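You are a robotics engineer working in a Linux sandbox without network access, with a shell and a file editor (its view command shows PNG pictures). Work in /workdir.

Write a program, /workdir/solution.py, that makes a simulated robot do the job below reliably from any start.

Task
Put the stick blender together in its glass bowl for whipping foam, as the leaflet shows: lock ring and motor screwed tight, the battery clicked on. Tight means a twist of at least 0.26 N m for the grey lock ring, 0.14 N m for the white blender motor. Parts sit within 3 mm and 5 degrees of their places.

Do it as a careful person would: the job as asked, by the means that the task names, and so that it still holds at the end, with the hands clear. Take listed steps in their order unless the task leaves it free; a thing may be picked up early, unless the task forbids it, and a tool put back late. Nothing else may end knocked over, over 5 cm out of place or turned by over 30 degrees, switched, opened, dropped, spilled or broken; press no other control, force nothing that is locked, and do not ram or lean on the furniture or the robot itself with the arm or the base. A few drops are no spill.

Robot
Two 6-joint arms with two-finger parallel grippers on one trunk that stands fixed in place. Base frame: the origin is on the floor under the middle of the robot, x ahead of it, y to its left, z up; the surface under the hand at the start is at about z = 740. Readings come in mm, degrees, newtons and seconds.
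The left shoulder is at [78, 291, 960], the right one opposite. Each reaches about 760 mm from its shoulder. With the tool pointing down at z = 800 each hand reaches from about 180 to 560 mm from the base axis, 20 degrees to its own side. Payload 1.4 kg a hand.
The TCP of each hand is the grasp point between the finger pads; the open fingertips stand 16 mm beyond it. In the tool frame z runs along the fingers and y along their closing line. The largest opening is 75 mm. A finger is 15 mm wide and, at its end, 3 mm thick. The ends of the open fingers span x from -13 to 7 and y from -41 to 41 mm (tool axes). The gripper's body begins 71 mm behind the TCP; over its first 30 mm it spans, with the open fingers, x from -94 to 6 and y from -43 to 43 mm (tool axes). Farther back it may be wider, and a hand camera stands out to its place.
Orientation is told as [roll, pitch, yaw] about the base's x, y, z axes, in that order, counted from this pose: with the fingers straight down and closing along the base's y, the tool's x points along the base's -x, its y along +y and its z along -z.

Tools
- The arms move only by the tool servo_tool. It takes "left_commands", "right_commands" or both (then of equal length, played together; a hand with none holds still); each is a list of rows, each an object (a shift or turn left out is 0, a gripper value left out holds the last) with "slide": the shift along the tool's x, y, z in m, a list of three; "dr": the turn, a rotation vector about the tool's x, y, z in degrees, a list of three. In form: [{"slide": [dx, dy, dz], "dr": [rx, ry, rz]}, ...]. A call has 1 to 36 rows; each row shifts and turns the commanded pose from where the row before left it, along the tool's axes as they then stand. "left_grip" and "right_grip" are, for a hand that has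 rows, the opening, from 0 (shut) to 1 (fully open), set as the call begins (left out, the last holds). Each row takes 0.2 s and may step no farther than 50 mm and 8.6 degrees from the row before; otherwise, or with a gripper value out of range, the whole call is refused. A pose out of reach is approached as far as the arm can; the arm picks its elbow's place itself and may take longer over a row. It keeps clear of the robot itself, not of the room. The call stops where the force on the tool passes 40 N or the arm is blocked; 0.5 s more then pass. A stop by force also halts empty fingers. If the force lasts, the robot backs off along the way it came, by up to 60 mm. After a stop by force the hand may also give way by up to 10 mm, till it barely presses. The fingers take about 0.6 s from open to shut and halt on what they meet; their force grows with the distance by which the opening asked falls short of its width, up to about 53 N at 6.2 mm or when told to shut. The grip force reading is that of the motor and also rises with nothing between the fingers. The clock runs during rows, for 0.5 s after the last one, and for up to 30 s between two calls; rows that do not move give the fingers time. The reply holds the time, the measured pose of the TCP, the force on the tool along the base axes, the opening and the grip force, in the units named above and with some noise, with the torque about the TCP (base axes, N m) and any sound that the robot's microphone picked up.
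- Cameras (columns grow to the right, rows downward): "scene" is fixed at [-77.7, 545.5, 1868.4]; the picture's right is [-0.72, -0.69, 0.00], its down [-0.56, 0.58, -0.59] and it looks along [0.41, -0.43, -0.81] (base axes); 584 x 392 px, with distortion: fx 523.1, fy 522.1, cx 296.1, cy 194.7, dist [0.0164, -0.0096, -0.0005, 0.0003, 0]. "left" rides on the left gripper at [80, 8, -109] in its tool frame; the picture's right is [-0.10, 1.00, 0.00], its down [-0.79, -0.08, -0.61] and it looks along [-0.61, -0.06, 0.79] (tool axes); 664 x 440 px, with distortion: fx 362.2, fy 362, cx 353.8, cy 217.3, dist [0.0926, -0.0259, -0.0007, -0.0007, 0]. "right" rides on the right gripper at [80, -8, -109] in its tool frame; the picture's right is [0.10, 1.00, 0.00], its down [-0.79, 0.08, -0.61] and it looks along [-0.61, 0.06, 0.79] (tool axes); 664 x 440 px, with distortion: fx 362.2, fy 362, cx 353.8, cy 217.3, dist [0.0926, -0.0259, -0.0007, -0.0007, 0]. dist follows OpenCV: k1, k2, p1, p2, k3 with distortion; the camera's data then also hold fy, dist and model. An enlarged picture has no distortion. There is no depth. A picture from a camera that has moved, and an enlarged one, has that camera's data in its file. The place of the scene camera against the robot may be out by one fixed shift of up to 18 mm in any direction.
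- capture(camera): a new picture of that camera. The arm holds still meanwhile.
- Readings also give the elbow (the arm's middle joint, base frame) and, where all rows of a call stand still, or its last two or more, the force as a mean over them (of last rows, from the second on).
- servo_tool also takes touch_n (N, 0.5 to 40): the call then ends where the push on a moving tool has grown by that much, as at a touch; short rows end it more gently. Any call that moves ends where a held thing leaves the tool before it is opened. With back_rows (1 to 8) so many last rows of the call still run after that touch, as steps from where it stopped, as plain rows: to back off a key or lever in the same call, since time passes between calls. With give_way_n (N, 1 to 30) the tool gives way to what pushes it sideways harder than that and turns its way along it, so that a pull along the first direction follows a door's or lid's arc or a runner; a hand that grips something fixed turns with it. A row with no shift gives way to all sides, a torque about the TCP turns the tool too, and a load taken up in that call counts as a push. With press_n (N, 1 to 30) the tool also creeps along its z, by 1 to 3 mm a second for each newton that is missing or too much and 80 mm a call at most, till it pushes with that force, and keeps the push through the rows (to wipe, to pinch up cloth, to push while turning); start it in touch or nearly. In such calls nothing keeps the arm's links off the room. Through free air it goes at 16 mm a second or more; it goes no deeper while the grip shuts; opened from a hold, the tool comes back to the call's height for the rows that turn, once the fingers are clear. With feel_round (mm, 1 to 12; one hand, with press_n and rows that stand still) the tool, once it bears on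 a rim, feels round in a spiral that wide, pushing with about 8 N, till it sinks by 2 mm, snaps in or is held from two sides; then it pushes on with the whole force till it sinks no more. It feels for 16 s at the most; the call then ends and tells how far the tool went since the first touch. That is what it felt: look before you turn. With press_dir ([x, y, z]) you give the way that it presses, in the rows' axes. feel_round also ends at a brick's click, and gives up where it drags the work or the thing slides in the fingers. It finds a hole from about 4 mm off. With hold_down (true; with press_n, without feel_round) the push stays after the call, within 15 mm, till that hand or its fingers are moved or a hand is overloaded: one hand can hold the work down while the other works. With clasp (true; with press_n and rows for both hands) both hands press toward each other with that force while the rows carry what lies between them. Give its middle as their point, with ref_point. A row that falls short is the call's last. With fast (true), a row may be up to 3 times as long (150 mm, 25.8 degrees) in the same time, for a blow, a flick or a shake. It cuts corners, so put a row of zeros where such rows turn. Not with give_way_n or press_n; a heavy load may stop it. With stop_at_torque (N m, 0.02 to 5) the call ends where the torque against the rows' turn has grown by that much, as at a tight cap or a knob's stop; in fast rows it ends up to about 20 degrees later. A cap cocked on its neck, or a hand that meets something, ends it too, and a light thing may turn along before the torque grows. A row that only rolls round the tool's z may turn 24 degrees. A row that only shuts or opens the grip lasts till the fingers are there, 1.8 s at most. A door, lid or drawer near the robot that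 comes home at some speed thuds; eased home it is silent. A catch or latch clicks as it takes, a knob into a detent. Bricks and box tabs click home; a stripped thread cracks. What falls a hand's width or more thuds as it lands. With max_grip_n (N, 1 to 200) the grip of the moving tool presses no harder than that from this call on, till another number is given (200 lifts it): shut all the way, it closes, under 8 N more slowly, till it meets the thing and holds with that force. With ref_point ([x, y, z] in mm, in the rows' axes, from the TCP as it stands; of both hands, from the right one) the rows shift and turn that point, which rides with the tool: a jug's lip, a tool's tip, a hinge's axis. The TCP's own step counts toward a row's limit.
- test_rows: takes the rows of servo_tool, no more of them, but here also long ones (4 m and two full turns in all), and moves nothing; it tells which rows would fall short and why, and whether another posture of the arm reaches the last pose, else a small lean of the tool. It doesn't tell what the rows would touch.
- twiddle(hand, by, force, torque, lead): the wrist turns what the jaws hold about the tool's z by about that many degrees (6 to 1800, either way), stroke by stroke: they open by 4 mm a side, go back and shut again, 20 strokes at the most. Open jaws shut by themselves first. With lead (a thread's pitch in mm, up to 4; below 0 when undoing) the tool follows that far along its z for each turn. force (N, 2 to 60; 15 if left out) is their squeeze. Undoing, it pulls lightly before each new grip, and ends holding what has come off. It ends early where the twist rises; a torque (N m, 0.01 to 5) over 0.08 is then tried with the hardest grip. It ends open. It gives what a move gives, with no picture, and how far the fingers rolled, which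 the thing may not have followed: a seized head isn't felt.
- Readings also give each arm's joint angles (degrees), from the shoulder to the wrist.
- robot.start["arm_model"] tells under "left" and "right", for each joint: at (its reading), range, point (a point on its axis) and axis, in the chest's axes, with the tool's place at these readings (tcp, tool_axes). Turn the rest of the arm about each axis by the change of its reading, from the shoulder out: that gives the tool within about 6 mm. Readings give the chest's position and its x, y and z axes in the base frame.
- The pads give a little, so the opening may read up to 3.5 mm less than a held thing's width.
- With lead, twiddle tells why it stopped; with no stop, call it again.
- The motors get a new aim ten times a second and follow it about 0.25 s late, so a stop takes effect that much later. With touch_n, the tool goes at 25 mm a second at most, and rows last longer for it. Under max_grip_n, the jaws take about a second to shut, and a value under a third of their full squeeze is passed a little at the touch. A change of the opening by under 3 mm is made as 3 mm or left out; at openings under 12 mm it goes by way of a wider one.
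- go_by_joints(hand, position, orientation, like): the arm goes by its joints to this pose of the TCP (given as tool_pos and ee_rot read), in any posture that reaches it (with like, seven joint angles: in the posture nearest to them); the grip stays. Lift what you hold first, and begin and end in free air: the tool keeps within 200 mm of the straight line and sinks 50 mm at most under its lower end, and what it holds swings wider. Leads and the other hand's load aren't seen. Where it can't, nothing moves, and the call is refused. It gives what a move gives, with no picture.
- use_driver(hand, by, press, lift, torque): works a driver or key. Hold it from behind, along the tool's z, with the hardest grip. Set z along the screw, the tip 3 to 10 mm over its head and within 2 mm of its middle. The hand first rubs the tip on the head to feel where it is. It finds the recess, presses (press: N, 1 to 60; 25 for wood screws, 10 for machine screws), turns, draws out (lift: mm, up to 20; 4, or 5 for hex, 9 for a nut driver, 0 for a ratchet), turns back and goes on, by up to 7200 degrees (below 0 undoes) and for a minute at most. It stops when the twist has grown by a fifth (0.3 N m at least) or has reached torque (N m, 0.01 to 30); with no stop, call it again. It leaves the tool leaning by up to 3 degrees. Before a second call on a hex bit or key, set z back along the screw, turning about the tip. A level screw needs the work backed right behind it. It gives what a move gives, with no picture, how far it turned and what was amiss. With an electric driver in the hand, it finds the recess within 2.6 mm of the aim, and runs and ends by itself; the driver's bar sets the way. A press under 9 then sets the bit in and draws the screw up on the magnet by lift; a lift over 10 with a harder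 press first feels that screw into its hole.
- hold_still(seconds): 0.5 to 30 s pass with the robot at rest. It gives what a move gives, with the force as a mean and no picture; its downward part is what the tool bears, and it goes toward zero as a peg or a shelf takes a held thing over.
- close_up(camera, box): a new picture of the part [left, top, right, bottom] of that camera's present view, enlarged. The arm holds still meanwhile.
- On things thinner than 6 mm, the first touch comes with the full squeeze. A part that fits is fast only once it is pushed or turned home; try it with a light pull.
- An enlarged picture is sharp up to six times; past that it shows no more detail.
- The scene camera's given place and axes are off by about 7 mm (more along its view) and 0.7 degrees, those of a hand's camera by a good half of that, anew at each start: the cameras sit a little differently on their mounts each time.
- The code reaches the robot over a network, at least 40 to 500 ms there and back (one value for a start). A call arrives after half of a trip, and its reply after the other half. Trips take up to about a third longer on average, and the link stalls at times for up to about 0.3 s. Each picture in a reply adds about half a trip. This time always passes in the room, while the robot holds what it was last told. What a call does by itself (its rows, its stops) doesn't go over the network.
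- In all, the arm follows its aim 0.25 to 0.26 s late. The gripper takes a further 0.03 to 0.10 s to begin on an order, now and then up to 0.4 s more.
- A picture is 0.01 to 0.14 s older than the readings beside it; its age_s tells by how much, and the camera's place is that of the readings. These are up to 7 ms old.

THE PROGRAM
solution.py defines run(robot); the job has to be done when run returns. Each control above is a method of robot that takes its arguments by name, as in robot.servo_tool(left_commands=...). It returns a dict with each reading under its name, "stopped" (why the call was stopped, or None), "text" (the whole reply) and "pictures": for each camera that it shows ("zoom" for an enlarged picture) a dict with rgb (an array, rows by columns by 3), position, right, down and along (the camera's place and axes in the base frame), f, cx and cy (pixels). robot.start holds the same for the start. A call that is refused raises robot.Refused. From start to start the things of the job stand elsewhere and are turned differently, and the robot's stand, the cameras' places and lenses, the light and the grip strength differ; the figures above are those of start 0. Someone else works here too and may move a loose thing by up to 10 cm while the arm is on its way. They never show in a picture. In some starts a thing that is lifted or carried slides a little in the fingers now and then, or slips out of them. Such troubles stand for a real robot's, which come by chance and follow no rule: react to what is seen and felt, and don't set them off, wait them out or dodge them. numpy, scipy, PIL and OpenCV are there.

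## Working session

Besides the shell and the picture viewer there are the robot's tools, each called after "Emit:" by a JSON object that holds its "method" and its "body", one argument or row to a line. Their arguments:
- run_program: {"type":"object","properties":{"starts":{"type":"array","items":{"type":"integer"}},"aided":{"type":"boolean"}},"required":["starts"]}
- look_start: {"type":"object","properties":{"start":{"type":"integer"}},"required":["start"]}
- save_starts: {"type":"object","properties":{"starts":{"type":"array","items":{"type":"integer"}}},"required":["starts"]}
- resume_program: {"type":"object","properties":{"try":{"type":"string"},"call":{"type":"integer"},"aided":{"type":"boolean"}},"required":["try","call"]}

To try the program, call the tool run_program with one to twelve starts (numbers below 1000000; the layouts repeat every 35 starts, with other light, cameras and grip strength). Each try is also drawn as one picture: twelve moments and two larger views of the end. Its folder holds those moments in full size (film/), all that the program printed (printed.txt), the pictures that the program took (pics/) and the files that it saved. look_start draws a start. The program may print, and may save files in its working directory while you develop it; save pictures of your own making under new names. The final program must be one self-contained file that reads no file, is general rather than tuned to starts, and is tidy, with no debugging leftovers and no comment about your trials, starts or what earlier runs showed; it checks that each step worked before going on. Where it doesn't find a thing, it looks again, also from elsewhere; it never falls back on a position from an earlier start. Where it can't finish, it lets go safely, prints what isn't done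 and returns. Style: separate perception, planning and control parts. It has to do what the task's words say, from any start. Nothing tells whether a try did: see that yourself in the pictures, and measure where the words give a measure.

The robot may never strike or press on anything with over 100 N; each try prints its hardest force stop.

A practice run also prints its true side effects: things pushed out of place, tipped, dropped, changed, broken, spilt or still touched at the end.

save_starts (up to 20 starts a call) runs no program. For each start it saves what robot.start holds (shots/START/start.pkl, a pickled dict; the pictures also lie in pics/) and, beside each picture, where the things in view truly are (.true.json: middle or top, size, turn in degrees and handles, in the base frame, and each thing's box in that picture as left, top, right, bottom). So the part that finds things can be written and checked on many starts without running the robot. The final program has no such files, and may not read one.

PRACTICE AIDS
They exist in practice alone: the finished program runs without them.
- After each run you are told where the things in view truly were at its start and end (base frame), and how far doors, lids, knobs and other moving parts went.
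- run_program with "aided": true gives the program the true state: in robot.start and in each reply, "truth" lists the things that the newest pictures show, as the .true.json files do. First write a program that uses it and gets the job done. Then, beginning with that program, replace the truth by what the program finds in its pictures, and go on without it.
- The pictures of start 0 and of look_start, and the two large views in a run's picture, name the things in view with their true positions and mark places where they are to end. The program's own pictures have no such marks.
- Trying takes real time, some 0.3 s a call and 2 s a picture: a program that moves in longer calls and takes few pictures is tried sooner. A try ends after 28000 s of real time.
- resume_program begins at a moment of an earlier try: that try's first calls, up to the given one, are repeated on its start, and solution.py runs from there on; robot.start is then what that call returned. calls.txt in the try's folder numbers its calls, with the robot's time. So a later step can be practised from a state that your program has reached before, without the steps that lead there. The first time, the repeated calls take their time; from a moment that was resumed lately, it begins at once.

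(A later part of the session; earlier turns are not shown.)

```bash
cd /workdir && cat src/60_control.py
```

```text
# ======================================================================================
# Control: the hands
# ======================================================================================

class Hand:
    """Moves one arm and takes its pictures, keeping the world's estimate up to date.

    Poses are true poses of the tool. The command runs ahead of the wanted posture by what the
    joints' friction holds back (lead), what loads bend them (give) and what was left over (trim).
    """

    FRICTION = np.array([0.03, 0.28, 0.1, 0.5, 0.55, 0.55])
    STIFFNESS = np.array([170.0, 170.0, 170.0, 10.0, 10.0, 10.0]) * RAD

    def __init__(self, robot, world, side):
        self.robot, self.world, self.side = robot, world, side
        self.reply, self.grasp = robot.start, None
        self._lose_command()

    # ---- readings

    @property
    def tool(self):
        return self.world.tool(self.side)

    @property
    def aim(self):
        """The pose that the tool was last meant to take."""
        return self.world.tool(self.side, forward(self.side, self.wanted)[0]).nudged(self._play)

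    @property
    def _play(self):
        return self.world.filter[self.side, "play"]

    @property
    def joints(self):
        return inverse(self.side, self.world.reading[self.side])

    @property
    def opening(self):
        return self.world.opening[self.side]

    @property
    def load(self):
        return self.world.held_by(self.side)

    @property
    def push(self):
        """The force with which the tool bears down."""
        return self.reply.get(f"{self.side}_mean force", self.reply[f"{self.side}_ft_force"])[2]

    @property
    def is_held_up(self):
        """Whether something bears the tool short of its aim."""
        return self.push > 13 and self.tool.p[2] > self.aim.p[2] - 0.5

    @property
    def twist(self):
        """The torque with which the tool turns clockwise, as seen from above."""
        return self.reply[f"{self.side}_moment"][2]

    # ---- commands

    def _call(self, tool, **arguments):
        """Calls one of the robot's tools; tells whether it ran to its end without a hitch."""
        hitches = ["out of reach"] + ["leant on"] * ("leant on" not in self.reply["text"])
        try:
            self.reply = getattr(self.robot, tool)(**arguments)
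        except self.robot.Refused:
            return False
        self.world.note_reply(self.reply)
        return not self.reply["stopped"] and not any(hitch in self.reply["text"] for hitch in hitches)

    def _lose_command(self):
        """After a stop the commanded pose is only known to lie near the reading."""
        self.command, self.wanted, self.exact = self.world.reading[self.side], self.joints, False
        self.lead, self.trim, self.wrench = np.zeros((3, 6))

    def _restate_command(self):
        turn = Rotation.from_matrix(self.command.R @ POINTING_DOWN.T).as_euler("xyz", degrees=True)
        self.exact = self._call("go_by_joints", hand=self.side, position=self.command.p.tolist(),
                                orientation=turn.tolist(),
                                like=list(self.reply[f"{self.side}_joint angles"]))

    def _send(self, commands, grip=None, **options):
        """Sends commanded poses as rows; a stop or a lost load is a setback."""
        if not self.exact:
            self._restate_command()
        if grip is not None:
            options[f"{self.side}_grip"] = float(np.clip(grip / FULL_OPENING, 0, 1))
        for first in range(0, len(commands), 36):
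            rows = []
            for command in commands[first:first + 36]:
                step = self.command.inv() @ command
                slide, turn = step.p.round(1), rotvec(step.R).round(1)
                self.command = self.command @ Pose(slide, rot(turn))
                rows.append({"slide": (slide / 1000).tolist(), "dr": turn.tolist()})
            finished = self._call("servo_tool", **{f"{self.side}_commands": rows}, **options)
            if not finished:
                self._lose_command()
            self._check_load()
            if not finished:
                raise Setback(f"the {self.side} hand was stopped")

    def _check_load(self):
        name = self.load
        if name and self.opening < 0.4 * self.grasp.hold.width:
            self.world.forget(name)
            raise Setback(f"the {name} slipped out of the hand")

    def _give(self, joints, wrench):
        motion = jacobian(self.side, joints)
        return (motion[:3].T @ wrench[:3] / (1000 * RAD) + motion[3:].T @ wrench[3:]) / self.STIFFNESS

    def _bearing(self):
        """The force and moment with which the hand bears what it holds."""
        if not self.load:
            return np.zeros(6)
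        force, arm = UP * SHAPES[self.load].weight, self.world.middle(self.load) - self.tool.p
        return np.concatenate([force, np.cross(arm, force) / 1000])

    def _follow(self, postures, push=None, rest=0, **options):
        """Goes through postures; with push, it bears down that hard instead of bearing its load."""
        goal = self._bearing() if push is None else np.concatenate([-UP * push, np.zeros(3)])
        commands = [self.command]
        for joints, wrench in zip(postures, np.linspace(self.wrench, goal, len(postures) + 1)[1:]):
            self.lead = np.clip(self.lead + 1.5 * (joints - self.wanted), -self.FRICTION, self.FRICTION)
            self.wanted = joints
            aim = joints + self.lead + self.trim + self._give(joints, wrench)
            aim = np.clip(aim, *(JOINT_RANGE + [1, -1]).T)
            commands += commands[-1].line_to(forward(self.side, aim)[0], 48, 8.4)
        self.wrench = goal
        self._send(commands[1:] + commands[-1:] * rest, **options)

    # ---- moves

    def _posture(self, tool):
        """The posture for a true pose near the present one."""
        return inverse(self.side, self.world.reading_for(self.side, tool.nudged(-self._play)))

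    def travel(self, goal, grip=None):
        """Goes to a pose, or a posture, round whatever is in the way."""
        room = Surroundings(self.world, self.side)
        joints = room.posture(goal) if isinstance(goal, Pose) else goal
        route = room.route(joints, max(self.opening, grip or 0))
        self.trim[:] = 0
        self._follow(route, rest=1, grip=grip)

    @property
    def is_parked(self):
        return abs(self.joints - parked(self.side)).max() < 4

    def park(self):
        if not self.is_parked:
            self.travel(parked(self.side))

    def move(self, tool, step=10.0, **options):
        """Goes straight to a pose."""
        self._follow([self._posture(pose) for pose in self.aim.line_to(tool, step, 7.0)], **options)

    def rise(self, height):
        """Goes straight up by that much, or as far as the arm reaches."""
        room = Surroundings(self.world, self.side)
        for top in (self.aim.shifted(UP * rise) for rise in np.arange(height, 0, -5)):
            if room.margin(top) > 2 and room.hand_gap(top, self.opening) > -3:
                self.move(top, 8.0)
                return

    def settle(self, tool, within, tries=4):
        """Comes down on a pose again and again, trimming the command by what it misses."""
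        for _ in range(tries):
            miss = self.tool.twist_to(self.aim)
            motion, change = jacobian(self.side, self.joints), self.wanted - self.joints
            change[3:] *= abs(change[3:]) > 0.7
            change[:3] = np.linalg.solve(motion[:3, :3], miss[:3] - motion[:3, 3:] @ change[3:])
            gain = np.interp(norm(miss[:3]), [0.5, 3], [0.4, 0.85])
            self.trim += gain * change / max(1, abs(change).max() / 3)
            self.trim /= max(1, norm(motion[:3] @ self.trim) / 16)
            miss = self.tool.twist_to(tool)
            if norm(miss[:3] * [1, 1, 0.5]) < within and norm(miss[3:]) < 1.5 or self.is_held_up:
                return
            self.peck(tool)

    def peck(self, tool, depth=0.0, **options):
        """Rises a little over a pose and comes down on it, or that far beyond."""
        heights = [4.0, *np.linspace(4.0, -depth, int((4 + depth) / 2.5) + 2)]
        self._follow([self._posture(tool.shifted(UP * height)) for height in heights], **options)

    def reach(self, tool, within, step=10.0, **options):
        self.move(tool, step, **options)
        self.settle(tool, within)

    def press(self, force):
        """Bears down on what the tool touches until the reading shows that force."""
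        for _ in range(5):
            lack = force - self.push
            if abs(lack) < 2.5:
                return
            push = np.clip(0.45 * lack - self.wrench[2], 0, force)
            self._follow([self.wanted] * 2, push=push, rest=2)

    def turn(self, angle, step):
        """Turns clockwise about the vertical through the tool, bearing down as before."""
        aim, angles = self.aim, np.linspace(0, angle, int(abs(angle) / step) + 2)[1:]
        self._follow([self._posture(aim.turned(rot(-UP * a), aim.p)) for a in angles],
                     push=-self.wrench[2], rest=2)

    def relax(self):
        """Stops pushing and bearing, and stays where it is once the arm has sprung back."""
        spring = 0.5 + 0.12 * max(self.push, 0)
        self.wanted, self.lead = self.joints, np.zeros(6)
        self._follow([self._posture(self.tool.shifted(UP * spring))], push=0.0)

    def grip(self, opening):
        self._send([self.command], grip=opening)

    # ---- the camera

    def picture(self, box=None):
        if box is None:
            reply = self.robot.capture(camera=self.side)
        else:
            reply = self.robot.close_up(camera=self.side, box=[float(edge) for edge in box])
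        picture = Picture(reply["pictures"][self.side if box is None else "zoom"])
        self.world.place_camera(self.side, picture)
        return picture

    def picture_of(self, points, margin):
        """An enlarged picture of the part of the view that shows those points."""
        lens = self.world.lens[self.side]
        self.world.place_camera(self.side, lens)
        pixels = np.clip(lens.project(points), 0, lens.size)
        low, high = pixels.min(axis=0), pixels.max(axis=0)
        border = 2 * margin / lens.mm_per_pixel(points.mean(axis=0))
        share = max(((high - low + border) / lens.size).max(), 0.3)
        if share > 0.9:
            return self.picture()
        half = lens.size * share / 2
        middle = np.clip((low + high) / 2, half, lens.size - half)
        return self.picture([*(middle - half), *(middle + half)])
```

```bash
cd /workdir && cat src/50_planning.py
```

```text
# ======================================================================================
# Planning: clear poses and routes, grasps, viewpoints and free places
# ======================================================================================

class Setback(Exception):
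    """A step did not work out; it may be tried again after a fresh look."""


class NoWay(Setback):
    """No clear route was found, so nothing has moved."""


@dataclass(frozen=True)
class Hold:
    """A way to hold a thing.

    tip: height in the thing down to which the fingers reach
    depth: the tool's z at which the pads bear on it
    lean: angle between the fingers and its axis, about the closing line
    width, opening: the gap between the fingers on it, and on their way to it
    radius, slant: for a hold on its wall, where that lies and how it slants
    """
    tip: float
    depth: float
    lean: float
    width: float
    opening: float
    radius: float = 0.0
    slant: float = 0.0

    def tool(self):
        """The tool's pose in the thing's frame."""
        lean = self.lean * RAD
        height = self.tip + (16 - self.depth) * max(np.cos(lean), 0) + 6 * abs(np.sin(lean))
        turn = rot([-self.slant, 0, 0]) @ rot([0, -self.lean, 0]) @ POINTING_DOWN
        return Pose([0, self.radius, height], turn) @ Pose([0, 0, -self.depth])


LEANS = (0, 12, 24, 36, 46, 54, 60, -12, -24)
UPRIGHT_HOLDS = {
    "stand": [Hold(10, 13, lean, 16.5, 38, 54.5 * s, slant * s)
              for lean in LEANS for s in (1, -1) for slant in (0, 14) if lean > 3 * slant or not slant],
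    "bowl": [Hold(48, 6, lean, 5, 32, 78.8 * s, 13 * s) for lean in LEANS for s in (1, -1)],
    "foot": [Hold(92, 4, lean, 34, 60) for lean in LEANS],
    "lid": [Hold(12.5, 9, lean, 49.8, 72) for lean in LEANS],
    "bush": [Hold(9, 10, lean, 49, 70) for lean in LEANS],
    "ring": [Hold(5, 9, lean, 59, 75) for lean in LEANS],
    "coupling": [Hold(12, 11, lean, 16, 36) for lean in LEANS],
    "motor": [Hold(72, 4, lean, 47, 70) for lean in LEANS],
    "battery": [Hold(16, 6, lean, 47, 68) for lean in LEANS],
}
CROSSINGS = (40, 50, 60, 70, 80, 90, 105, 120, 130, 140,
             -45, -55, -65, -75, -90, -105, -120, -135, -150)
LYING_HOLDS = {
    "foot": [Hold(tip, 4, lean, 34, 56) for lean in CROSSINGS for tip in (90, 75, 62)],
    "bush": [Hold(8, 10, lean, 49, 70) for lean in CROSSINGS],
    "ring": [Hold(5, 9, lean, 59, 75) for lean in CROSSINGS],
    "coupling": [Hold(11, 12, lean, 16, 32) for lean in CROSSINGS],
    "motor": [Hold(tip, 2, lean, 48, 70) for lean in CROSSINGS for tip in (45, 30, 65)],
    "battery": [Hold(14, 4, lean, 47, 68) for lean in CROSSINGS],
}


@dataclass(frozen=True)
class Goal:
    """Where a thing is let go, and from how high above it is lowered there."""
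    pose: Pose
    rise: float = 35.0


@dataclass
class Grasp:
    """A planned grasp of a thing, and the goal to which it can take it."""
    name: str
    side: str
    hold: Hold
    tool: Pose
    merit: float = 0.0
    goal: Goal = None

    def backed_off(self, distance):
        return self.tool.shifted(unit(UP - 0.6 * self.tool.axis) * distance)


def about_axis(pose, step):
    """The same pose of a round thing, turned about its axis in steps."""
    return [pose @ Pose(R=rot(UP * turn)) for turn in np.arange(0, 360, step)]


def joint_distance(start, goal):
    """How far the hand goes between two postures, as degrees at the shoulder."""
    change = goal - start
    return max(norm(change * [1.1, 1.1, 0.9, 0.5, 0.4, 0.4]), abs(change[1] + change[2]),
               0.45 * np.hypot(change[1:4].sum(), abs(change[[0, 4, 5]]).sum()))


def joint_line(start, goal, step):
    """Postures after start up to goal, no more than a step apart."""
    return np.linspace(start, goal, int(joint_distance(start, goal) / step) + 2)[1:]


def parked(side):
    return inverse(side, facing_out(side, np.array([240.0, 420.0 * SIDES[side], 1010.0]), 8))


class Surroundings:
    """What one hand has to keep clear of, and the poses and routes that do.

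    With alone, the other arm is taken to be parked.
    """

    FLOOR_BONUS = 5.0
    ROOMY = 25.0
    DRAWN_UP = np.array([-5.0, 75.0, 75.0])

    def __init__(self, world, side, alone=False):
        self.world, self.side = world, side
        self.load = world.things.get(world.held_by(side))
        self.solids = [(shape, pose.inv()) for shape, pose in world.solids([world.held_by(side)])]
        other = OTHER[side]
        joints = parked(other) if alone else inverse(other, world.reading[other])
        hand = hand_spheres(world.tool(other, forward(other, joints)[0]), world.opening[other])
        fingers, palm = np.split(hand, [-len(HAND_SPHERES)])
        clutter = [[x, y, z, 0] for x, y, _ in world.clutter[::3]
                   for z in np.arange(CLUTTER_TOP - 15, TABLE_TOP, -35)]
        self.spheres = np.vstack([fingers[::5] + [0, 0, 0, 5], palm, link_spheres(other, joints),
                                  BASE_SPHERES, *clutter])

    def gap(self, spheres):
        """The least distance of some spheres from anything; the floor may be nearer."""
        points, radii = spheres[:, :3], spheres[:, 3]
        x, y, z = (self.world.pose("board").inv() @ points).T
        floor = np.clip(self.world.board_distance(points) - 3, z, z + BOARD_THICKNESS)
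        leaflet = (BOARD_HALF[0] - x) * 0.87 + z * 0.45
        beam = np.maximum(points[:, 0] - BEAM_FRONT, points[:, 2] - BEAM_TOP) - 15
        rest = (cdist(points, self.spheres[:, :3]) - self.spheres[:, 3]).min(axis=1) - 15
        gaps = [floor + self.FLOOR_BONUS, leaflet, y + BOARD_TO_WALL, beam, rest]
        least = (np.min(gaps, axis=0) - radii).min()
        for shape, to_local in self.solids:
            local = to_local @ points
            reach = np.hypot(shape.radius, shape.height / 2) + least
            near = norm(local - shape.middle) - radii < reach
            if near.any():
                least = min(least, (shape.distance(local[near]) - radii[near]).min())
        return least

    def posture(self, tool):
        return inverse(self.side, self.world.reading_for(self.side, tool))

    def margin(self, tool):
        """Degrees that the joints have left when the tool truly has that pose."""
        joints = inverse(self.side, tool)
        rough = joint_margin(joints)
        if rough < -12 or rough > 18 and joints[2] > 70:
            return rough
        return joint_margin(self.posture(tool))

    def hand_gap(self, tool, opening, loaded=False):
        spheres = [hand_spheres(tool, opening), link_spheres(self.side, inverse(self.side, tool))[6:]]
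        if loaded and self.load:
            skin = tool @ self.load.pose @ self.load.shape.skin
            spheres.append(np.column_stack([skin, np.full(len(skin), self.load.shape.radius / 15)]))
        return self.gap(np.vstack(spheres))

    def _lifted(self, joints, height):
        """A posture near this one with the tool at least that high."""
        for share in np.linspace(0, 1, 11):
            drawn = joints.copy()
            drawn[1:4] += share * (self.DRAWN_UP - joints[1:4])
            tool = forward(self.side, drawn)[0]
            lifted = inverse(self.side, tool.shifted(UP * max(0, height - tool.p[2])))
            if joint_margin(lifted) > 3:
                return lifted
        return drawn

    def _detours(self, start, goal):
        yield []
        lowest = min(forward(self.side, joints)[0].p[2] for joints in (start, goal))
        for height in np.arange(lowest + 40, 1160, 45):
            yield [self._lifted(start, height), self._lifted(goal, height)]
        yield [self._lifted(start, 1000), parked(self.side), self._lifted(goal, 1000)]
        random, limits = np.random.default_rng(0), (JOINT_RANGE + [4, -4]).T
        for _ in range(40):
            yield [self._lifted(np.clip(joints + random.normal(size=6) * 8, *limits),
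                                random.uniform(lowest, lowest + 300)) for joints in (start, goal)]

    def route(self, goal, opening):
        """Postures that lead from the present one to the goal, well clear of everything."""
        def gap(joints):
            tool = self.world.tool(self.side, forward(self.side, joints)[0])
            return self.hand_gap(tool, opening, loaded=True)

        start = inverse(self.side, self.world.reading[self.side])
        first, last = gap(start), gap(goal)
        best, least = None, np.inf
        for tried, detour in enumerate(self._detours(start, goal)):
            corners = [start, *detour, goal]
            checks = np.vstack([joint_line(a, b, 2.0) for a, b in zip(corners, corners[1:])])
            lack = 0.0
            for joints in checks[:-1]:
                wanted = min(self.ROOMY, first + joint_distance(start, joints),
                             last + joint_distance(joints, goal))
                found = gap(joints)
                lack = max(lack, (wanted - found) / max(wanted, 10))
                if found < min(first - 2, last - 2, 3) or lack > least:
                    break
            else:
                best, least = corners, lack
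            if least < 0.15 + 0.03 * tried:
                break
        if best is None:
            raise NoWay(f"the {self.side} hand has no clear way")
        return np.vstack([joint_line(a, b, 3.5) for a, b in zip(best, best[1:])])

    def placement(self, held, goal, opening, margin):
        """The merit and pose of the best tool pose that takes a thing, held like that, to a goal.

        None if there is no such pose that leaves the joints that margin.
        """
        options = []
        for turned in about_axis(goal.pose, 10):
            tool = turned @ held.inv()
            way = [tool, tool.shifted(UP * goal.rise)]
            left = min(self.margin(pose) for pose in way)
            if left > margin and abs(tool.R[2, 1]) < 0.55:
                gap = min(self.hand_gap(pose, opening) for pose in way)
                wrist = abs(inverse(self.side, tool)[4:]).sum()
                if gap > margin - 4:
                    options.append((min(gap, 20) / 2 + min(left, 15) / 2 - wrist / 60
                                    - 6 * abs(tool.R[2, 1]), tool))
        return max(options, key=lambda option: option[0], default=None)

    def best_grasp(self, name, hold, near=None):
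        """The best grasp with that hold, or None; near is one from which it may hardly differ."""
        grasps = []
        for turned in about_axis(self.world.pose(name), 5 if near else 10):
            grasp = Grasp(name, self.side, hold, turned @ hold.tool())
            change = norm(near.tool.twist_to(grasp.tool)[3:]) if near else 0.0
            if change > 25 or grasp.tool.axis[2] > -0.3 or abs(grasp.tool.R[2, 1]) > 0.55:
                continue
            margin = min(self.margin(grasp.tool), self.margin(grasp.backed_off(45)) + 2)
            if margin < (3 if near else 5):
                continue
            gap = min(self.hand_gap(grasp.backed_off(d), hold.opening) for d in (0, 12, 28, 45))
            grasp.merit = (2 * min(gap, 6) + min(margin, 15) / 3 - change / 5
                           - 6 * abs(grasp.tool.R[2, 1]) - abs(hold.lean) / 12 - abs(hold.slant))
            if gap > (1.0 if near else 1.5):
                grasps.append(grasp)
        return max(grasps, key=lambda grasp: grasp.merit, default=None)


def plan_grasp(world, name, goals):
    """The best grasp that takes a thing to one of the goals, the earlier the better; or None."""
    tilt, grasps = angle_between(world.pose(name).axis, UP), []
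    holds = UPRIGHT_HOLDS[name] * int(tilt < 70) + LYING_HOLDS.get(name, []) * int(tilt > 40)
    for side in SIDES:
        room = Surroundings(world, side, alone=True)
        for grasp in filter(None, (room.best_grasp(name, hold) for hold in holds)):
            for rank, goal in enumerate(goals):
                plan = room.placement(grasp.hold.tool().inv(), goal, grasp.hold.width + 8, 6)
                if plan:
                    merit = grasp.merit + plan[0] - rank / 4 - 6 * world.failures[side, grasp.hold]
                    grasps.append(replace(grasp, merit=merit, goal=goal))
                    break
    return max(grasps, key=lambda grasp: grasp.merit, default=None)


def tool_for(world, name, goal, height):
    """The tool pose nearest to the present one that holds a thing that high over a goal."""
    pose, tool = world.pose(name), world.tool(world.things[name].holder)
    return tool.turned(swing(pose.axis, goal.axis), pose.p).shifted(goal.p + UP * height - pose.p)


def gate_axis(world, name, gate):
    """Where a part is as it enters a gate: at the gate's height, on the axis of its guide."""
    guide = world.pose(gate.guide)
    return Pose(guide.along(world.seat(name).p[2] + gate.height - guide.p[2]))


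STROKE, RUN_UP = 150.0, 10.0


def wound_back(tool):
    """The pose from which the open hand runs up to the beginning of a stroke."""
    return tool.turned(rot(UP * RUN_UP), tool.p)


def plan_turning(world, name, height, sides):
    """A grasp from straight above that begins a stroke, for a part that high over its seat."""
    hold, grasps = UPRIGHT_HOLDS[name][0], []
    pose = world.pose(name)
    point = pose.along(world.seat(name).p[2] + height + hold.tool().p[2] - pose.p[2])
    for side in sides:
        room = Surroundings(world, side, alone=True)
        tools = [facing_out(side, point, 0, roll) for roll in np.linspace(-STROKE / 2, STROKE / 2, 7)]
        grasps.append(Grasp(name, side, hold, tools[0], min(room.margin(tool) for tool in tools)))
    return max(grasps, key=lambda grasp: grasp.merit)


SITE_ROOM = 125.0


def choose_site(world):
    """A place for the stand over which both hands can point straight down."""
    places = table_places(world, range(265, 380, 5), range(-150, 151, 5))
    left, right = (norm((places - SHOULDER[side])[:, :2]) for side in SIDES)
    cost = (np.maximum(left - 440, 0) + np.maximum(right - 365, 0)) / 10
    cost += norm(places[:, :2] - [295, -40]) / 200 + np.maximum(72 - world.board_distance(places), 0)
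    for name in JOINTS:
        room = free_room(world, places, SHAPES.keys() - {name})
        cost += (room < SITE_ROOM + 3) + 10 / np.maximum(room, SITE_ROOM)
    return places[cost.argmin()]


def in_the_way(world, site):
    """The parts that lie where the whipper is to stand."""
    return [name for name in JOINTS
            if norm((world.pose(name) @ SHAPES[name].skin - site)[:, :2]).min() < SITE_ROOM]


def parking_places(world, name, site, size):
    """Free places of that size, away from the site, for a thing; the best first."""
    places = table_places(world, range(270, 640, 20), range(-500, 501, 20))
    room = np.minimum(free_room(world, places, [name]), norm((places - site)[:, :2]) - SITE_ROOM)
    usable = ((room > size + 25) & (abs(world.board_distance(places)) > size + 12)
              & (norm((places - world.middle(name))[:, :2]) > 60))
    cost = norm(abs(places[:, :2]) - [330, 330]) / 3 - np.minimum(room, 130)
    chosen = []
    for place in places[usable][cost[usable].argsort()]:
        if len(chosen) < 10 and all(norm(place - other) > 90 for other in chosen):
            chosen.append(place)
    return chosen


def plan_parking(world, name, site, onward=None):
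    """A grasp that stands a thing up out of the way, or else lays it so that one can; or None.

    With onward, a hand must be able to take it on to that goal from where it is stood.
    """
    def leading_to(goals, poses):
        return [Goal(pose) for pose in poses if plan_grasp(world.supposing(name, pose), name, goals)]

    shape = SHAPES[name]
    poses = [Pose(place) for place in parking_places(world, name, site, shape.radius)]
    standing = leading_to([onward], poses) if onward else [Goal(pose) for pose in poses]
    grasp = plan_grasp(world, name, standing)
    if grasp or not shape.lying:
        return grasp
    for place in parking_places(world, name, site, max(shape.height / 2, shape.radius) + 10)[:5]:
        outward = heading(place - SHOULDER["left" if place[1] > 0 else "right"])
        for turn in (105, -105, 135, -135):
            pose = shape.resting(max(shape.lying, 90), outward + turn).shifted(place)
            grasp = plan_grasp(world, name, [Goal(pose)])
            if grasp and leading_to(standing, [pose]):
                return grasp
    return None


def plan_unblocking(world, name, site, movable):
    """A grasp that takes away a movable thing which keeps the hands from a thing, or None."""
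    skin = world.pose(name) @ SHAPES[name].skin
    gaps = {other: cdist(skin, world.pose(other) @ SHAPES[other].skin).min()
            for other in movable if other != name}
    near = [other for other in sorted(gaps, key=gaps.get)[:3] if gaps[other] < 120]
    for gone in [[other] for other in near] + [near] * (len(near) > 1):
        if plan_parking(world.without(gone), name, site):
            for grasp in filter(None, (plan_parking(world, other, site) for other in gone)):
                return grasp
    return None


def plan_sweep(world, name):
    """A hand, and the poses through which its shut fingers slide a thing into the open; or None."""
    middle, skin = world.middle(name), world.pose(name) @ SHAPES[name].skin
    ways = np.array([rot(UP * yaw) @ [90, 0, 0] for yaw in range(0, 360, 15)])
    before, halfway, after = (np.minimum(free_room(world, places, [name]), places[:, 0] - BEAM_FRONT - 70)
                              for places in (middle + share * ways for share in (0, 0.4, 1)))
    order = np.argsort(-after)
    for way in ways[order][((halfway >= before - 1) & (after > before + 15))[order]]:
        if (skin[:, 2] < world.floor(skin + way) - 3).any():
            continue
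        tip = middle + unit(way) * (((skin - middle) @ unit(way)).min() - 14)
        tip[2] = max(skin[:, 2].min(), *world.floor(np.linspace(tip, tip + way, 5))) + 6
        for tilt, side in itertools.product((0, 20, 35, 50), SIDES):
            room, cleared = (Surroundings(w, side, alone=True) for w in (world, world.without([name])))
            for yaw, roll in itertools.product(range(0, 360, 30 if tilt else 360), range(-90, 91, 45)):
                tool = facing_out(side, tip, 0, roll).turned(rot(rot(UP * yaw) @ [tilt, 0, 0]), tip)
                above, first = (tool @ Pose(-UP * distance) for distance in (60, 16))
                poses = [above, first, first.shifted(way / 2), first.shifted(way), above.shifted(way)]
                if (all(room.margin(pose) > 5 for pose in poses)
                        and all(r.hand_gap(pose, 0) > 3 for r, pose in zip([room] * 2 + [cleared] * 3, poses))):
                    return side, poses
    return None


def plan_viewpoints(world, side, point, size, descent):
    """Yields poses from which this hand's camera sees a point from the side, the best first.

    They look across the other hand's view, and leave that hand free to go down by descent.
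    """
    other = OTHER[side]
    rooms = [Surroundings(world.lowering(other, share * descent), side) for share in (0, 1, 0.5)]
    other_sight = unit((point - world.camera(other, world.tool(other)).p) * LEVEL)
    options, chosen = [], []
    for tilt, swerve, roll, distance in itertools.product(
            (25, 40, 55, 70), range(-60, 61, 15), (0, -40, 40, -80, 80), (60, 90, 125, 165, 220)):
        tool = facing_out(side, point, tilt, roll).turned(rot(UP * swerve), point)
        tool = tool @ Pose([0.4 * distance - 35, 0, -distance])
        sight = point - world.camera(side, tool).p
        across = abs(np.cross(other_sight, unit(sight * LEVEL))[2])
        dip = angle_between(sight, UP) - 90
        merit = (2 * across - abs(dip - 25) / 25 - abs(norm(sight) - 2.6 * size) / 100
                 - abs(roll) / 400 - max(abs(swerve), 2 * swerve * SIDES[side]) / 80)
        options.append((merit, tool))
    worker = world.lowering(other, descent / 2).tool(other).inv()
    for _, tool in sorted(options, key=lambda option: -option[0]):
        eye = world.camera(side, tool).p
        if (rooms[0].margin(tool) > 5 and all(norm(eye - tried) > 70 for tried in chosen)
                and not BEAM.hides(point[None] - [0.7 * size, 0, 15], eye, 0)[0]
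                and not hand_hides(worker @ point[None] + [0, 0, 8], worker @ eye, FULL_OPENING, 0)[0]
                and all(room.hand_gap(tool, FULL_OPENING) > 22 for room in rooms)):
            chosen.append(eye)
            yield tool


def plan_overviews(world, side, target, random, count):
    """Postures from which the camera looks down on a place, each from another side."""
    room, chosen = Surroundings(world, side, alone=True), []
    for _ in range(400):
        tool = facing_out(side, target, random.uniform(0, 50), random.uniform(-150, 150))
        camera = world.camera(side, tool)
        sight = unit(camera.R @ [random.uniform(-0.3, 0.3), -0.25, 1])
        tool = tool.shifted(target - sight * random.uniform(300, 420) - camera.p)
        if (sight[2] < -0.65 and all(angle_between(sight, other) > 22 for other, _ in chosen)
                and tool.p[2] > 940 and room.margin(tool) > 5 and room.hand_gap(tool, 0) > 35):
            chosen.append((sight, room.posture(tool)))
    return sorted((joints for _, joints in chosen[:count]), key=lambda joints: joints[5])


def plan_survey(world, side):
    """Postures from which the camera covers this hand's half of the table."""
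    room, sign = Surroundings(world, side, alone=True), SIDES[side]
    poses = [facing_out(side, np.array([x, y * sign, 1010]), tilt, roll * sign)
             for x, y, tilt, roll in ((330, 290, 8, 15), (400, 120, 12, -80), (240, 110, 3, -45),
                                      (290, 230, 3, 80), (290, 330, 3, -95))]
    return [inverse(side, pose) for pose in poses if room.hand_gap(pose, 0) > 25]
```

```bash
cd /workdir && cat src/40_world.py
```

```text
# ======================================================================================
# Perception: the estimate of where the hands and the things truly are
# ======================================================================================

class Filter:
    """A Kalman filter whose state is made of named blocks."""

    def __init__(self):
        self.mean, self.covariance, self.blocks = np.zeros(0), np.zeros((0, 0)), {}

    def __getitem__(self, key):
        return self.mean[self.blocks[key]]

    def reset(self, key, covariance, mean=0.0):
        """Adds a block, or forgets all that was known about it."""
        if key not in self.blocks:
            self.blocks[key] = slice(len(self.mean), len(self.mean) + len(covariance))
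            self.mean = np.pad(self.mean, (0, len(covariance)))
            self.covariance = np.pad(self.covariance, (0, len(covariance)))
        self.fade(key, 0.0, covariance)
        self[key][:] = mean

    def fade(self, key, keep, noise):
        block = self.blocks[key]
        self.mean[block] *= keep
        self.covariance[block, :] *= keep
        self.covariance[:, block] *= keep
        self.covariance[block, block] += noise

    def rows(self, terms):
        """A measurement's matrix, from its dependence on some blocks."""
        matrix = np.zeros((len(terms[0][1]), len(self.mean)))
        for key, part in terms:
            matrix[:, self.blocks[key]] += part
        return matrix

    def predicted(self, rows):
        return rows @ self.covariance @ rows.T

    def surprise(self, rows, innovation, noise):
        return innovation @ np.linalg.solve(self.predicted(rows) + noise, innovation)

    def update(self, rows, innovation, noise):
        gain = np.linalg.solve(self.predicted(rows) + noise, rows @ self.covariance).T
        self.mean += gain @ innovation
        self.covariance -= gain @ rows @ self.covariance
        self.covariance = (self.covariance + self.covariance.T) / 2


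@dataclass
class Thing:
    """A thing with its pose, which is in the holder's tool frame while a hand holds it."""
    shape: object
    pose: Pose
    holder: str = None


class World:
    """What is known of the arms' errors, the cameras' mounts and the things' poses."""

    PLAY = spread(1.1, 0.25)
    # How far a thing may have moved unnoticed: hardly, nudged, slid, or shoved over the table.
    SLACKS = (spread(0.5, 0.5), spread(2, 3), spread(5, 7), spread([15, 15, 3], 5))
    # The same for a part that is already in its place, and so can hardly lean.
    STEADY_SLACKS = (spread(0.5, 0.4), spread([2, 2, 0.7], 0.8), spread([5, 5, 1], 1.2))

    def __init__(self, start):
        self.filter, self.things, self.last_seen = Filter(), {}, {}
        self.clutter, self.failures, self.snapped = np.zeros((0, 3)), Counter(), False
        self.reading, self.opening, self.mount, self.lens = {}, {}, {}, {}
        for side in SIDES:
            self.reading[side] = read_pose(start, side)
            self.opening[side] = start[f"{side}_gripper_width"]
            self.lens[side] = Picture(start["pictures"][side])
            self.mount[side] = self.reading[side].inv() @ self.lens[side].read_pose
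            self.filter.reset((side, "arm"), np.diag(ERROR_DEVIATION**2), ERROR_MEAN)
            self.filter.reset((side, "play"), self.PLAY)
            self.filter.reset((side, "mount"), spread(4.0, 0.3))
        self.put("board", Pose([560, -30, TABLE_TOP + BOARD_THICKNESS]),
                 spread([45, 70, 1.5], [0.02, 0.02, 3]))

    # ---- the hands

    def note_reading(self, side, reading):
        """Takes a new reading; the farther the arm went, the less its last play still holds."""
        moved = self.reading[side].twist_to(reading)
        keep = np.exp(-max(0.0, norm(moved[:3]) / 80 + norm(moved[3:]) / 25 - 0.008))
        self.filter.fade((side, "play"), keep, (1 - keep**2) * self.PLAY)
        self.reading[side] = reading

    def note_reply(self, reply):
        for side in SIDES:
            self.note_reading(side, read_pose(reply, side))
            self.opening[side] = reply[f"{side}_gripper_width"]
        sounds = [line for line in reply["text"].splitlines() if line.startswith("heard")]
        self.snapped |= any("snap" in line for line in sounds)

    def _arm_error(self, side, reading):
        return error_basis(side, inverse(side, reading)) @ self.filter[side, "arm"]

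    def tool(self, side, reading=None):
        """The true pose of a tool: now, or at some other reading."""
        if reading is not None:
            return reading.nudged(self._arm_error(side, reading))
        reading = self.reading[side]
        return reading.nudged(self._arm_error(side, reading) + self.filter[side, "play"])

    def reading_for(self, side, tool):
        """The reading at which a tool truly has that pose."""
        reading = tool
        for _ in range(2):
            reading = tool.nudged(-self._arm_error(side, reading))
        return reading

    def camera(self, side, tool):
        return tool @ self.mount[side].nudged(self.filter[side, "mount"])

    def _tool_terms(self, side, point, sign):
        """How a point that rides with a tool depends on the filter's state."""
        arm = sign * lever(point - self.tool(side).p)
        basis = error_basis(side, inverse(side, self.reading[side]))
        return [((side, "arm"), arm @ basis), ((side, "play"), arm)]

    def _mount_terms(self, side, point):
        tool = self.tool(side)
        return [((side, "mount"), -lever(point - self.camera(side, tool).p) @ reframe(tool.R))]

    def place_camera(self, side, picture):
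        """Gives a picture that was just taken the present estimate of its camera and the hands."""
        picture.pose = self.camera(side, self.tool(side))
        picture.hands = [(self.tool(s), self.opening[s]) for s in SIDES]

    # ---- the things

    def pose(self, name):
        thing = self.things[name]
        return self.tool(thing.holder) @ thing.pose if thing.holder else thing.pose

    def middle(self, name):
        return self.pose(name) @ self.things[name].shape.middle

    def held_by(self, side):
        return next((name for name, thing in self.things.items() if thing.holder == side), None)

    def solids(self, without=()):
        return [(SHAPES[name], self.pose(name)) for name in self.things
                if name in SHAPES and name not in without]

    def put(self, name, pose, covariance, holder=None):
        """Sets a thing's pose in the room anew, with a covariance about its middle."""
        shape = SHAPES[name] if name in SHAPES else Board()
        pose = self.tool(holder).inv() @ pose if holder else pose
        self.things[name] = Thing(shape, pose, holder)
        self.filter.reset(name, np.zeros((6, 6)))
        self.loosen(name, covariance)

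    def forget(self, name):
        self.last_seen[name] = self.middle(name)
        del self.things[name]

    def without(self, names):
        """A world for planning from which some things are gone."""
        world = copy.copy(self)
        world.things = {name: thing for name, thing in self.things.items() if name not in names}
        return world

    def supposing(self, name, pose):
        """A world for planning in which a thing rests at that pose."""
        world = self.without([name])
        world.things[name] = Thing(SHAPES[name], pose)
        return world

    def lowering(self, side, depth):
        """A world for planning in which a hand has gone down that far."""
        world = copy.copy(self)
        world.reading = {**self.reading, side: self.reading[side].shifted(-UP * depth)}
        return world

    def seat(self, name):
        """Where a part sits when it is fully on its base."""
        joint = JOINTS[name]
        return Pose(self.pose(joint.base).along(joint.height))

    def misfit(self, name):
        """How far a part is off its seat: sideways, in height, and in tilt."""
        pose = self.pose(name)
        offset = pose.p - self.seat(name).p
        return norm(offset[:2]), offset[2], angle_between(pose.axis, UP)

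    def is_threaded(self, name):
        """Whether a part is part of the way onto its seat, so that it can only go up or down."""
        if name not in JOINTS or JOINTS[name].base not in self.things:
            return False
        aside, height, tilt = self.misfit(name)
        return aside < 12 and -10 < height < JOINTS[name].gates[0].height + 6 and tilt < 20

    def loosen(self, name, covariance):
        """Allows for a thing's having moved by that much about its middle."""
        thing = self.things[name]
        self.filter.fade(name, 1.0, about_middle(thing.shape, thing.pose, covariance))

    def board_distance(self, points):
        """Level distance of points from the board's edge, negative over the board."""
        beyond = abs((self.pose("board").inv() @ points)[..., :2]) - BOARD_HALF
        return norm(np.maximum(beyond, 0)) + np.minimum(beyond.max(axis=-1), 0)

    def floor(self, points):
        """The height of the table or board under points."""
        return self.pose("board").p[2] - BOARD_THICKNESS * (self.board_distance(points) > 0)

    def support(self, points):
        """The height of what a falling thing would land on, under points."""
        tops = [pose.p[2] + shape.top(norm((points - pose.p)[:, :2]))
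                for shape, pose in self.solids() if shape.radius > 50]
        return np.max([self.floor(points), *tops], axis=0)

    # ---- measurements

    def _update(self, rows, innovation, noise):
        self.filter.update(rows, innovation, noise)
        for name, thing in self.things.items():
            thing.pose = thing.pose.nudged(self.filter[name])
            self.filter[name][:] = 0

    def _note_level(self, name, base, height):
        """Takes in that a thing stands flat on a base, that high above its origin."""
        pose, under, pick = self.pose(name), self.pose(base), np.eye(6)[2:5]
        lean = rotvec(swing(pose.axis, under.axis))
        self._update(self.filter.rows([(name, pick), (base, -pick)]),
                     np.array([under.p[2] + height - pose.p[2], *lean[:2]]),
                     np.diag([0.2, 0.1, 0.1]) ** 2)

    def note_if_flat(self, name):
        """Takes in that a thing stands flat on the table or the board, if it seems to."""
        pose, floor = self.pose(name), self.floor(self.pose(name).p)
        if (angle_between(pose.axis, UP) < 6 and abs(pose.p[2] - floor) < 5
                and not -8 < self.board_distance(pose.p) < SHAPES[name].radius + 6):
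            self._note_level(name, "board", floor - self.pose("board").p[2])

    def note_dropped(self, name, screwed=False):
        """Expects a part that was let go over its seat to have sunk as far as it can."""
        joint = JOINTS[name]
        height = self.seat(name).p[2] + (joint.thread.proud if joint.thread and not screwed else 0)
        self.put(name, Pose([*self.pose(name).p[:2], height]),
                 spread([1.5, 1.5, 1.5 + joint.stop / 4], 1.5))

    def confirm_seated(self, name):
        """Tells whether a part is down on its base, and takes that in if it is."""
        joint = JOINTS[name]
        aside, height, tilt = self.misfit(name)
        seated = (aside < 2.6 and -3 < height < (0 if joint.snaps else joint.stop) + 2
                  and tilt < min(3.5, 3.2 / SHAPES[name].radius / RAD))
        if seated and not joint.stop:
            self._note_level(name, joint.base, joint.height)
        return seated

    def see_fingers(self, side, picture):
        """Learns how the camera sits on the hand from where it sees the fingers."""
        self.place_camera(side, picture)
        picture.hands = []
        tool = self.tool(side)
        edges = np.vstack([on_finger(FINGER_EDGES, sign, self.opening[side]) for sign in (1, -1)])
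        rows = self.filter.rows(self._mount_terms(side, tool.p))
        fit = EdgeFitter([picture], Wire(edges)).fit(
            tool, 1.5 * self.filter.predicted(rows) + spread(0.5, 0.1))
        if fit is None or fit.score < 0.55:
            return None
        self._update(rows, fit.twist, fit.covariance)
        return fit

    def _sight_rows(self, side, name):
        """How a thing's pose, as a hand's camera sees it, depends on the filter's state."""
        holder, origin = self.things[name].holder, self.pose(name).p
        terms = self._tool_terms(side, origin, -1) + self._mount_terms(side, origin)
        if holder:
            terms += self._tool_terms(holder, origin, 1)
        terms.append((name, reframe(self.tool(holder).R if holder else np.eye(3))))
        return self.filter.rows(terms)

    def see_board(self, side, picture):
        """Measures the board in a picture; tells how much of its outline was found there."""
        self.place_camera(side, picture)
        rows = self._sight_rows(side, "board")
        fitter = EdgeFitter([picture], Board(), self.solids(), Picture.green_ends)
        fit = fitter.fit(self.pose("board"), 1.5 * self.filter.predicted(rows) + spread(1, 0.2))
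        if (fit and fit.score > 0.35 and fit.seen > 0.12
                and self.filter.surprise(rows, fit.twist, fit.covariance) < 25):
            self._update(rows, fit.twist, fit.covariance)
            return fit.score
        return 0.0

    def _see_board_in(self, shots):
        present, score = dict(self.reading), 0.0
        for side, picture, reading in shots:
            self.note_reading(side, reading)
            score += self.see_board(side, picture)
        for side in SIDES:
            self.note_reading(side, present[side])
        return score

    def find_board(self, shots):
        """Learns the board's place and the arms' errors from overviews.

        A wrong first fit would spoil all that follow, so the order that fits best is taken.
        """
        orders = [shots[first:] + shots[:first] for first in range(0, len(shots) + 1, 2)]
        self._see_board_in(max(orders, key=lambda order: copy.deepcopy(self)._see_board_in(order)))

    def _see_which_end(self, name, fitter):
        """Turns a thing end for end where it explains a picture better that way."""
        pose, shape = self.pose(name), SHAPES[name]
        same, turned = (fitter.fit(guess, about_middle(shape, guess, self.SLACKS[2]))
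                        for guess in (pose, shape.end_for_end(pose)))
        if same and turned and turned.score > 0.5 and turned.evidence > same.evidence:
            self.put(name, turned.pose, spread(2.5, 4))

    def see(self, side, picture, name, doubt, steady):
        """Measures a thing in a new picture of a hand's camera; None if it isn't found there.

        doubt tells how many of the slacks to try. A wider one counts only where it explains the
        picture clearly better.
        """
        self.place_camera(side, picture)
        shape = SHAPES[name]
        fitter = EdgeFitter([picture], shape, self.solids([name]), pardon=0.8)
        if doubt == len(self.SLACKS) and shape.tumbles and name in self.last_seen:
            self._see_which_end(name, fitter)
        pose, rows = self.pose(name), self._sight_rows(side, name)
        best, needed = None, 0.33 if shape.clear else 0.44
        slacks = (self.STEADY_SLACKS if steady else self.SLACKS)[:doubt]
        for slack in slacks:
            fit = fitter.fit(pose, 1.5 * self.filter.predicted(rows) + about_middle(shape, pose, slack))
            if fit and fit.seen > min(0.12 if steady else 0.2, 6 / shape.radius) and fit.score > needed:
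                best, needed = fit, fit.score + 0.04
            needed += 0.04
            if needed > 0.78:
                break
        if best:
            for slack in slacks:
                if self.filter.surprise(rows, best.twist, best.covariance) > 20:
                    self.loosen(name, slack)
            self._update(rows, best.twist, best.covariance)
        return best


def read_pose(reply, side):
    turn = Rotation.from_euler("xyz", reply[f"{side}_ee_rot"], degrees=True).as_matrix()
    return Pose(reply[f"{side}_tool_pos"], turn @ POINTING_DOWN)


def table_places(world, xs, ys):
    places = np.array(list(itertools.product(xs, ys, [0.0])))
    places[:, 2] = world.floor(places)
    return places


def free_room(world, places, without=()):
    """Level distance of places on the table from the nearest thing."""
    points = np.vstack([world.clutter, SHOULDER["left"]]
                       + [pose @ shape.skin for shape, pose in world.solids(without)])
    return cdist(places[:, :2], points[:, :2]).min(axis=1)


def resting_ways(shape, fallen):
    """Poses in which a shape may rest over a point, also aslant on the board's edge."""
    ways = [shape.resting(0, 0)]
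    if fallen or shape.tumbles:
        ways += [shape.resting(15 if shape.radius < 50 else 7, yaw).shifted(-UP * step)
                 for yaw in range(0, 360, 45 if fallen else 90) for step in (0, BOARD_THICKNESS)]
    tilts = [shape.lying] if shape.lying and not shape.tumbles else []
    if fallen and shape.tumbles:
        ways.append(shape.resting(180, 0))
        tilts += [40, shape.lying, 165]
    elif fallen:
        tilts += [45, 60, 78, 110] if shape.lying else [18, 35]
    step = 10 if shape.lying and shape.height > 50 else 30
    return ways + [shape.resting(tilt, yaw) for tilt in tilts for yaw in range(0, 360, step)]


def right_way_round(world, shape, pose):
    """Of the two poses of a lying thing with like ends, the one in which it tipped off the board."""
    bottom, top = world.board_distance(np.array([pose.p, pose.along(shape.height)]))
    if pose.axis[2] < -0.5 or pose.axis[2] < 0.5 and top < bottom:
        return shape.end_for_end(pose)
    return pose


def search_in(world, shots):
    """A search in overview pictures, whose cameras are placed by all that is known by now."""
    for side, picture, reading in shots:
        tool = world.tool(side, reading)
        picture.pose, picture.hands = world.camera(side, tool), [(tool, 0.0)]
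    return TableSearch([picture for _, picture, _ in shots], world.support)


def find_thing(world, search, name, area, fallen=True, least=0.33):
    """Searches an area for a thing, and enters it in the world if it scores at least that.

    One that may have fallen is sought in more poses. The leaflet behind the board is left out, as
    it shows likenesses of the parts.
    """
    shape, others = SHAPES[name], world.solids()
    area = np.minimum(area, [world.pose("board").p[0] + BOARD_HALF[0] - 20, np.inf])
    poses = [pose for pose in search.candidates(shape, resting_ways(shape, fallen), area, 30)
             if all(np.mean(other.distance(place.inv() @ pose @ shape.skin) < 1) < 0.25
                    for other, place in others)][:20 if fallen else 10]
    if fallen and name in JOINTS and JOINTS[name].base in world.things:
        poses += [world.seat(name).shifted(UP * height)
                  for height in np.arange(0, JOINTS[name].gates[0].height + 5, 6)]
    lean = 1.5 if shape.radius > 50 and not fallen else 8.0
    fits = [search.verify(shape, pose, lean, others) for pose in poses]
    best = max(filter(None, fits), key=lambda fit: fit.score + 0.03 * fit.pose.axis[2], default=None)
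    if best is None or best.score < least:
        return None
    pose = right_way_round(world, shape, best.pose) if name == "coupling" else best.pose
    world.put(name, pose, spread(2.5, min(lean, 4.0)))
    return best


def find_clutter(world, search):
    """Places near the board where every picture shows something coloured that isn't a part."""
    places = table_places(world, range(230, 720, 15), range(-650, 651, 15))
    places = places[(world.board_distance(places) > 25) & (free_room(world, places) > 35)]
    places = places[places[:, 0] < world.pose("board").p[0] + BOARD_HALF[0]]
    seen, odd = np.zeros((2, len(places)), int)
    for picture in search.pictures:
        green, blue = (picture.sample(hue, picture.project(places)) for hue in picture.hues())
        shown = picture.shows(places, world.solids())
        seen += shown
        odd += shown & (np.hypot(green, blue / 2) > 0.2)
    return places[(odd == seen) & (seen > 1)]
```

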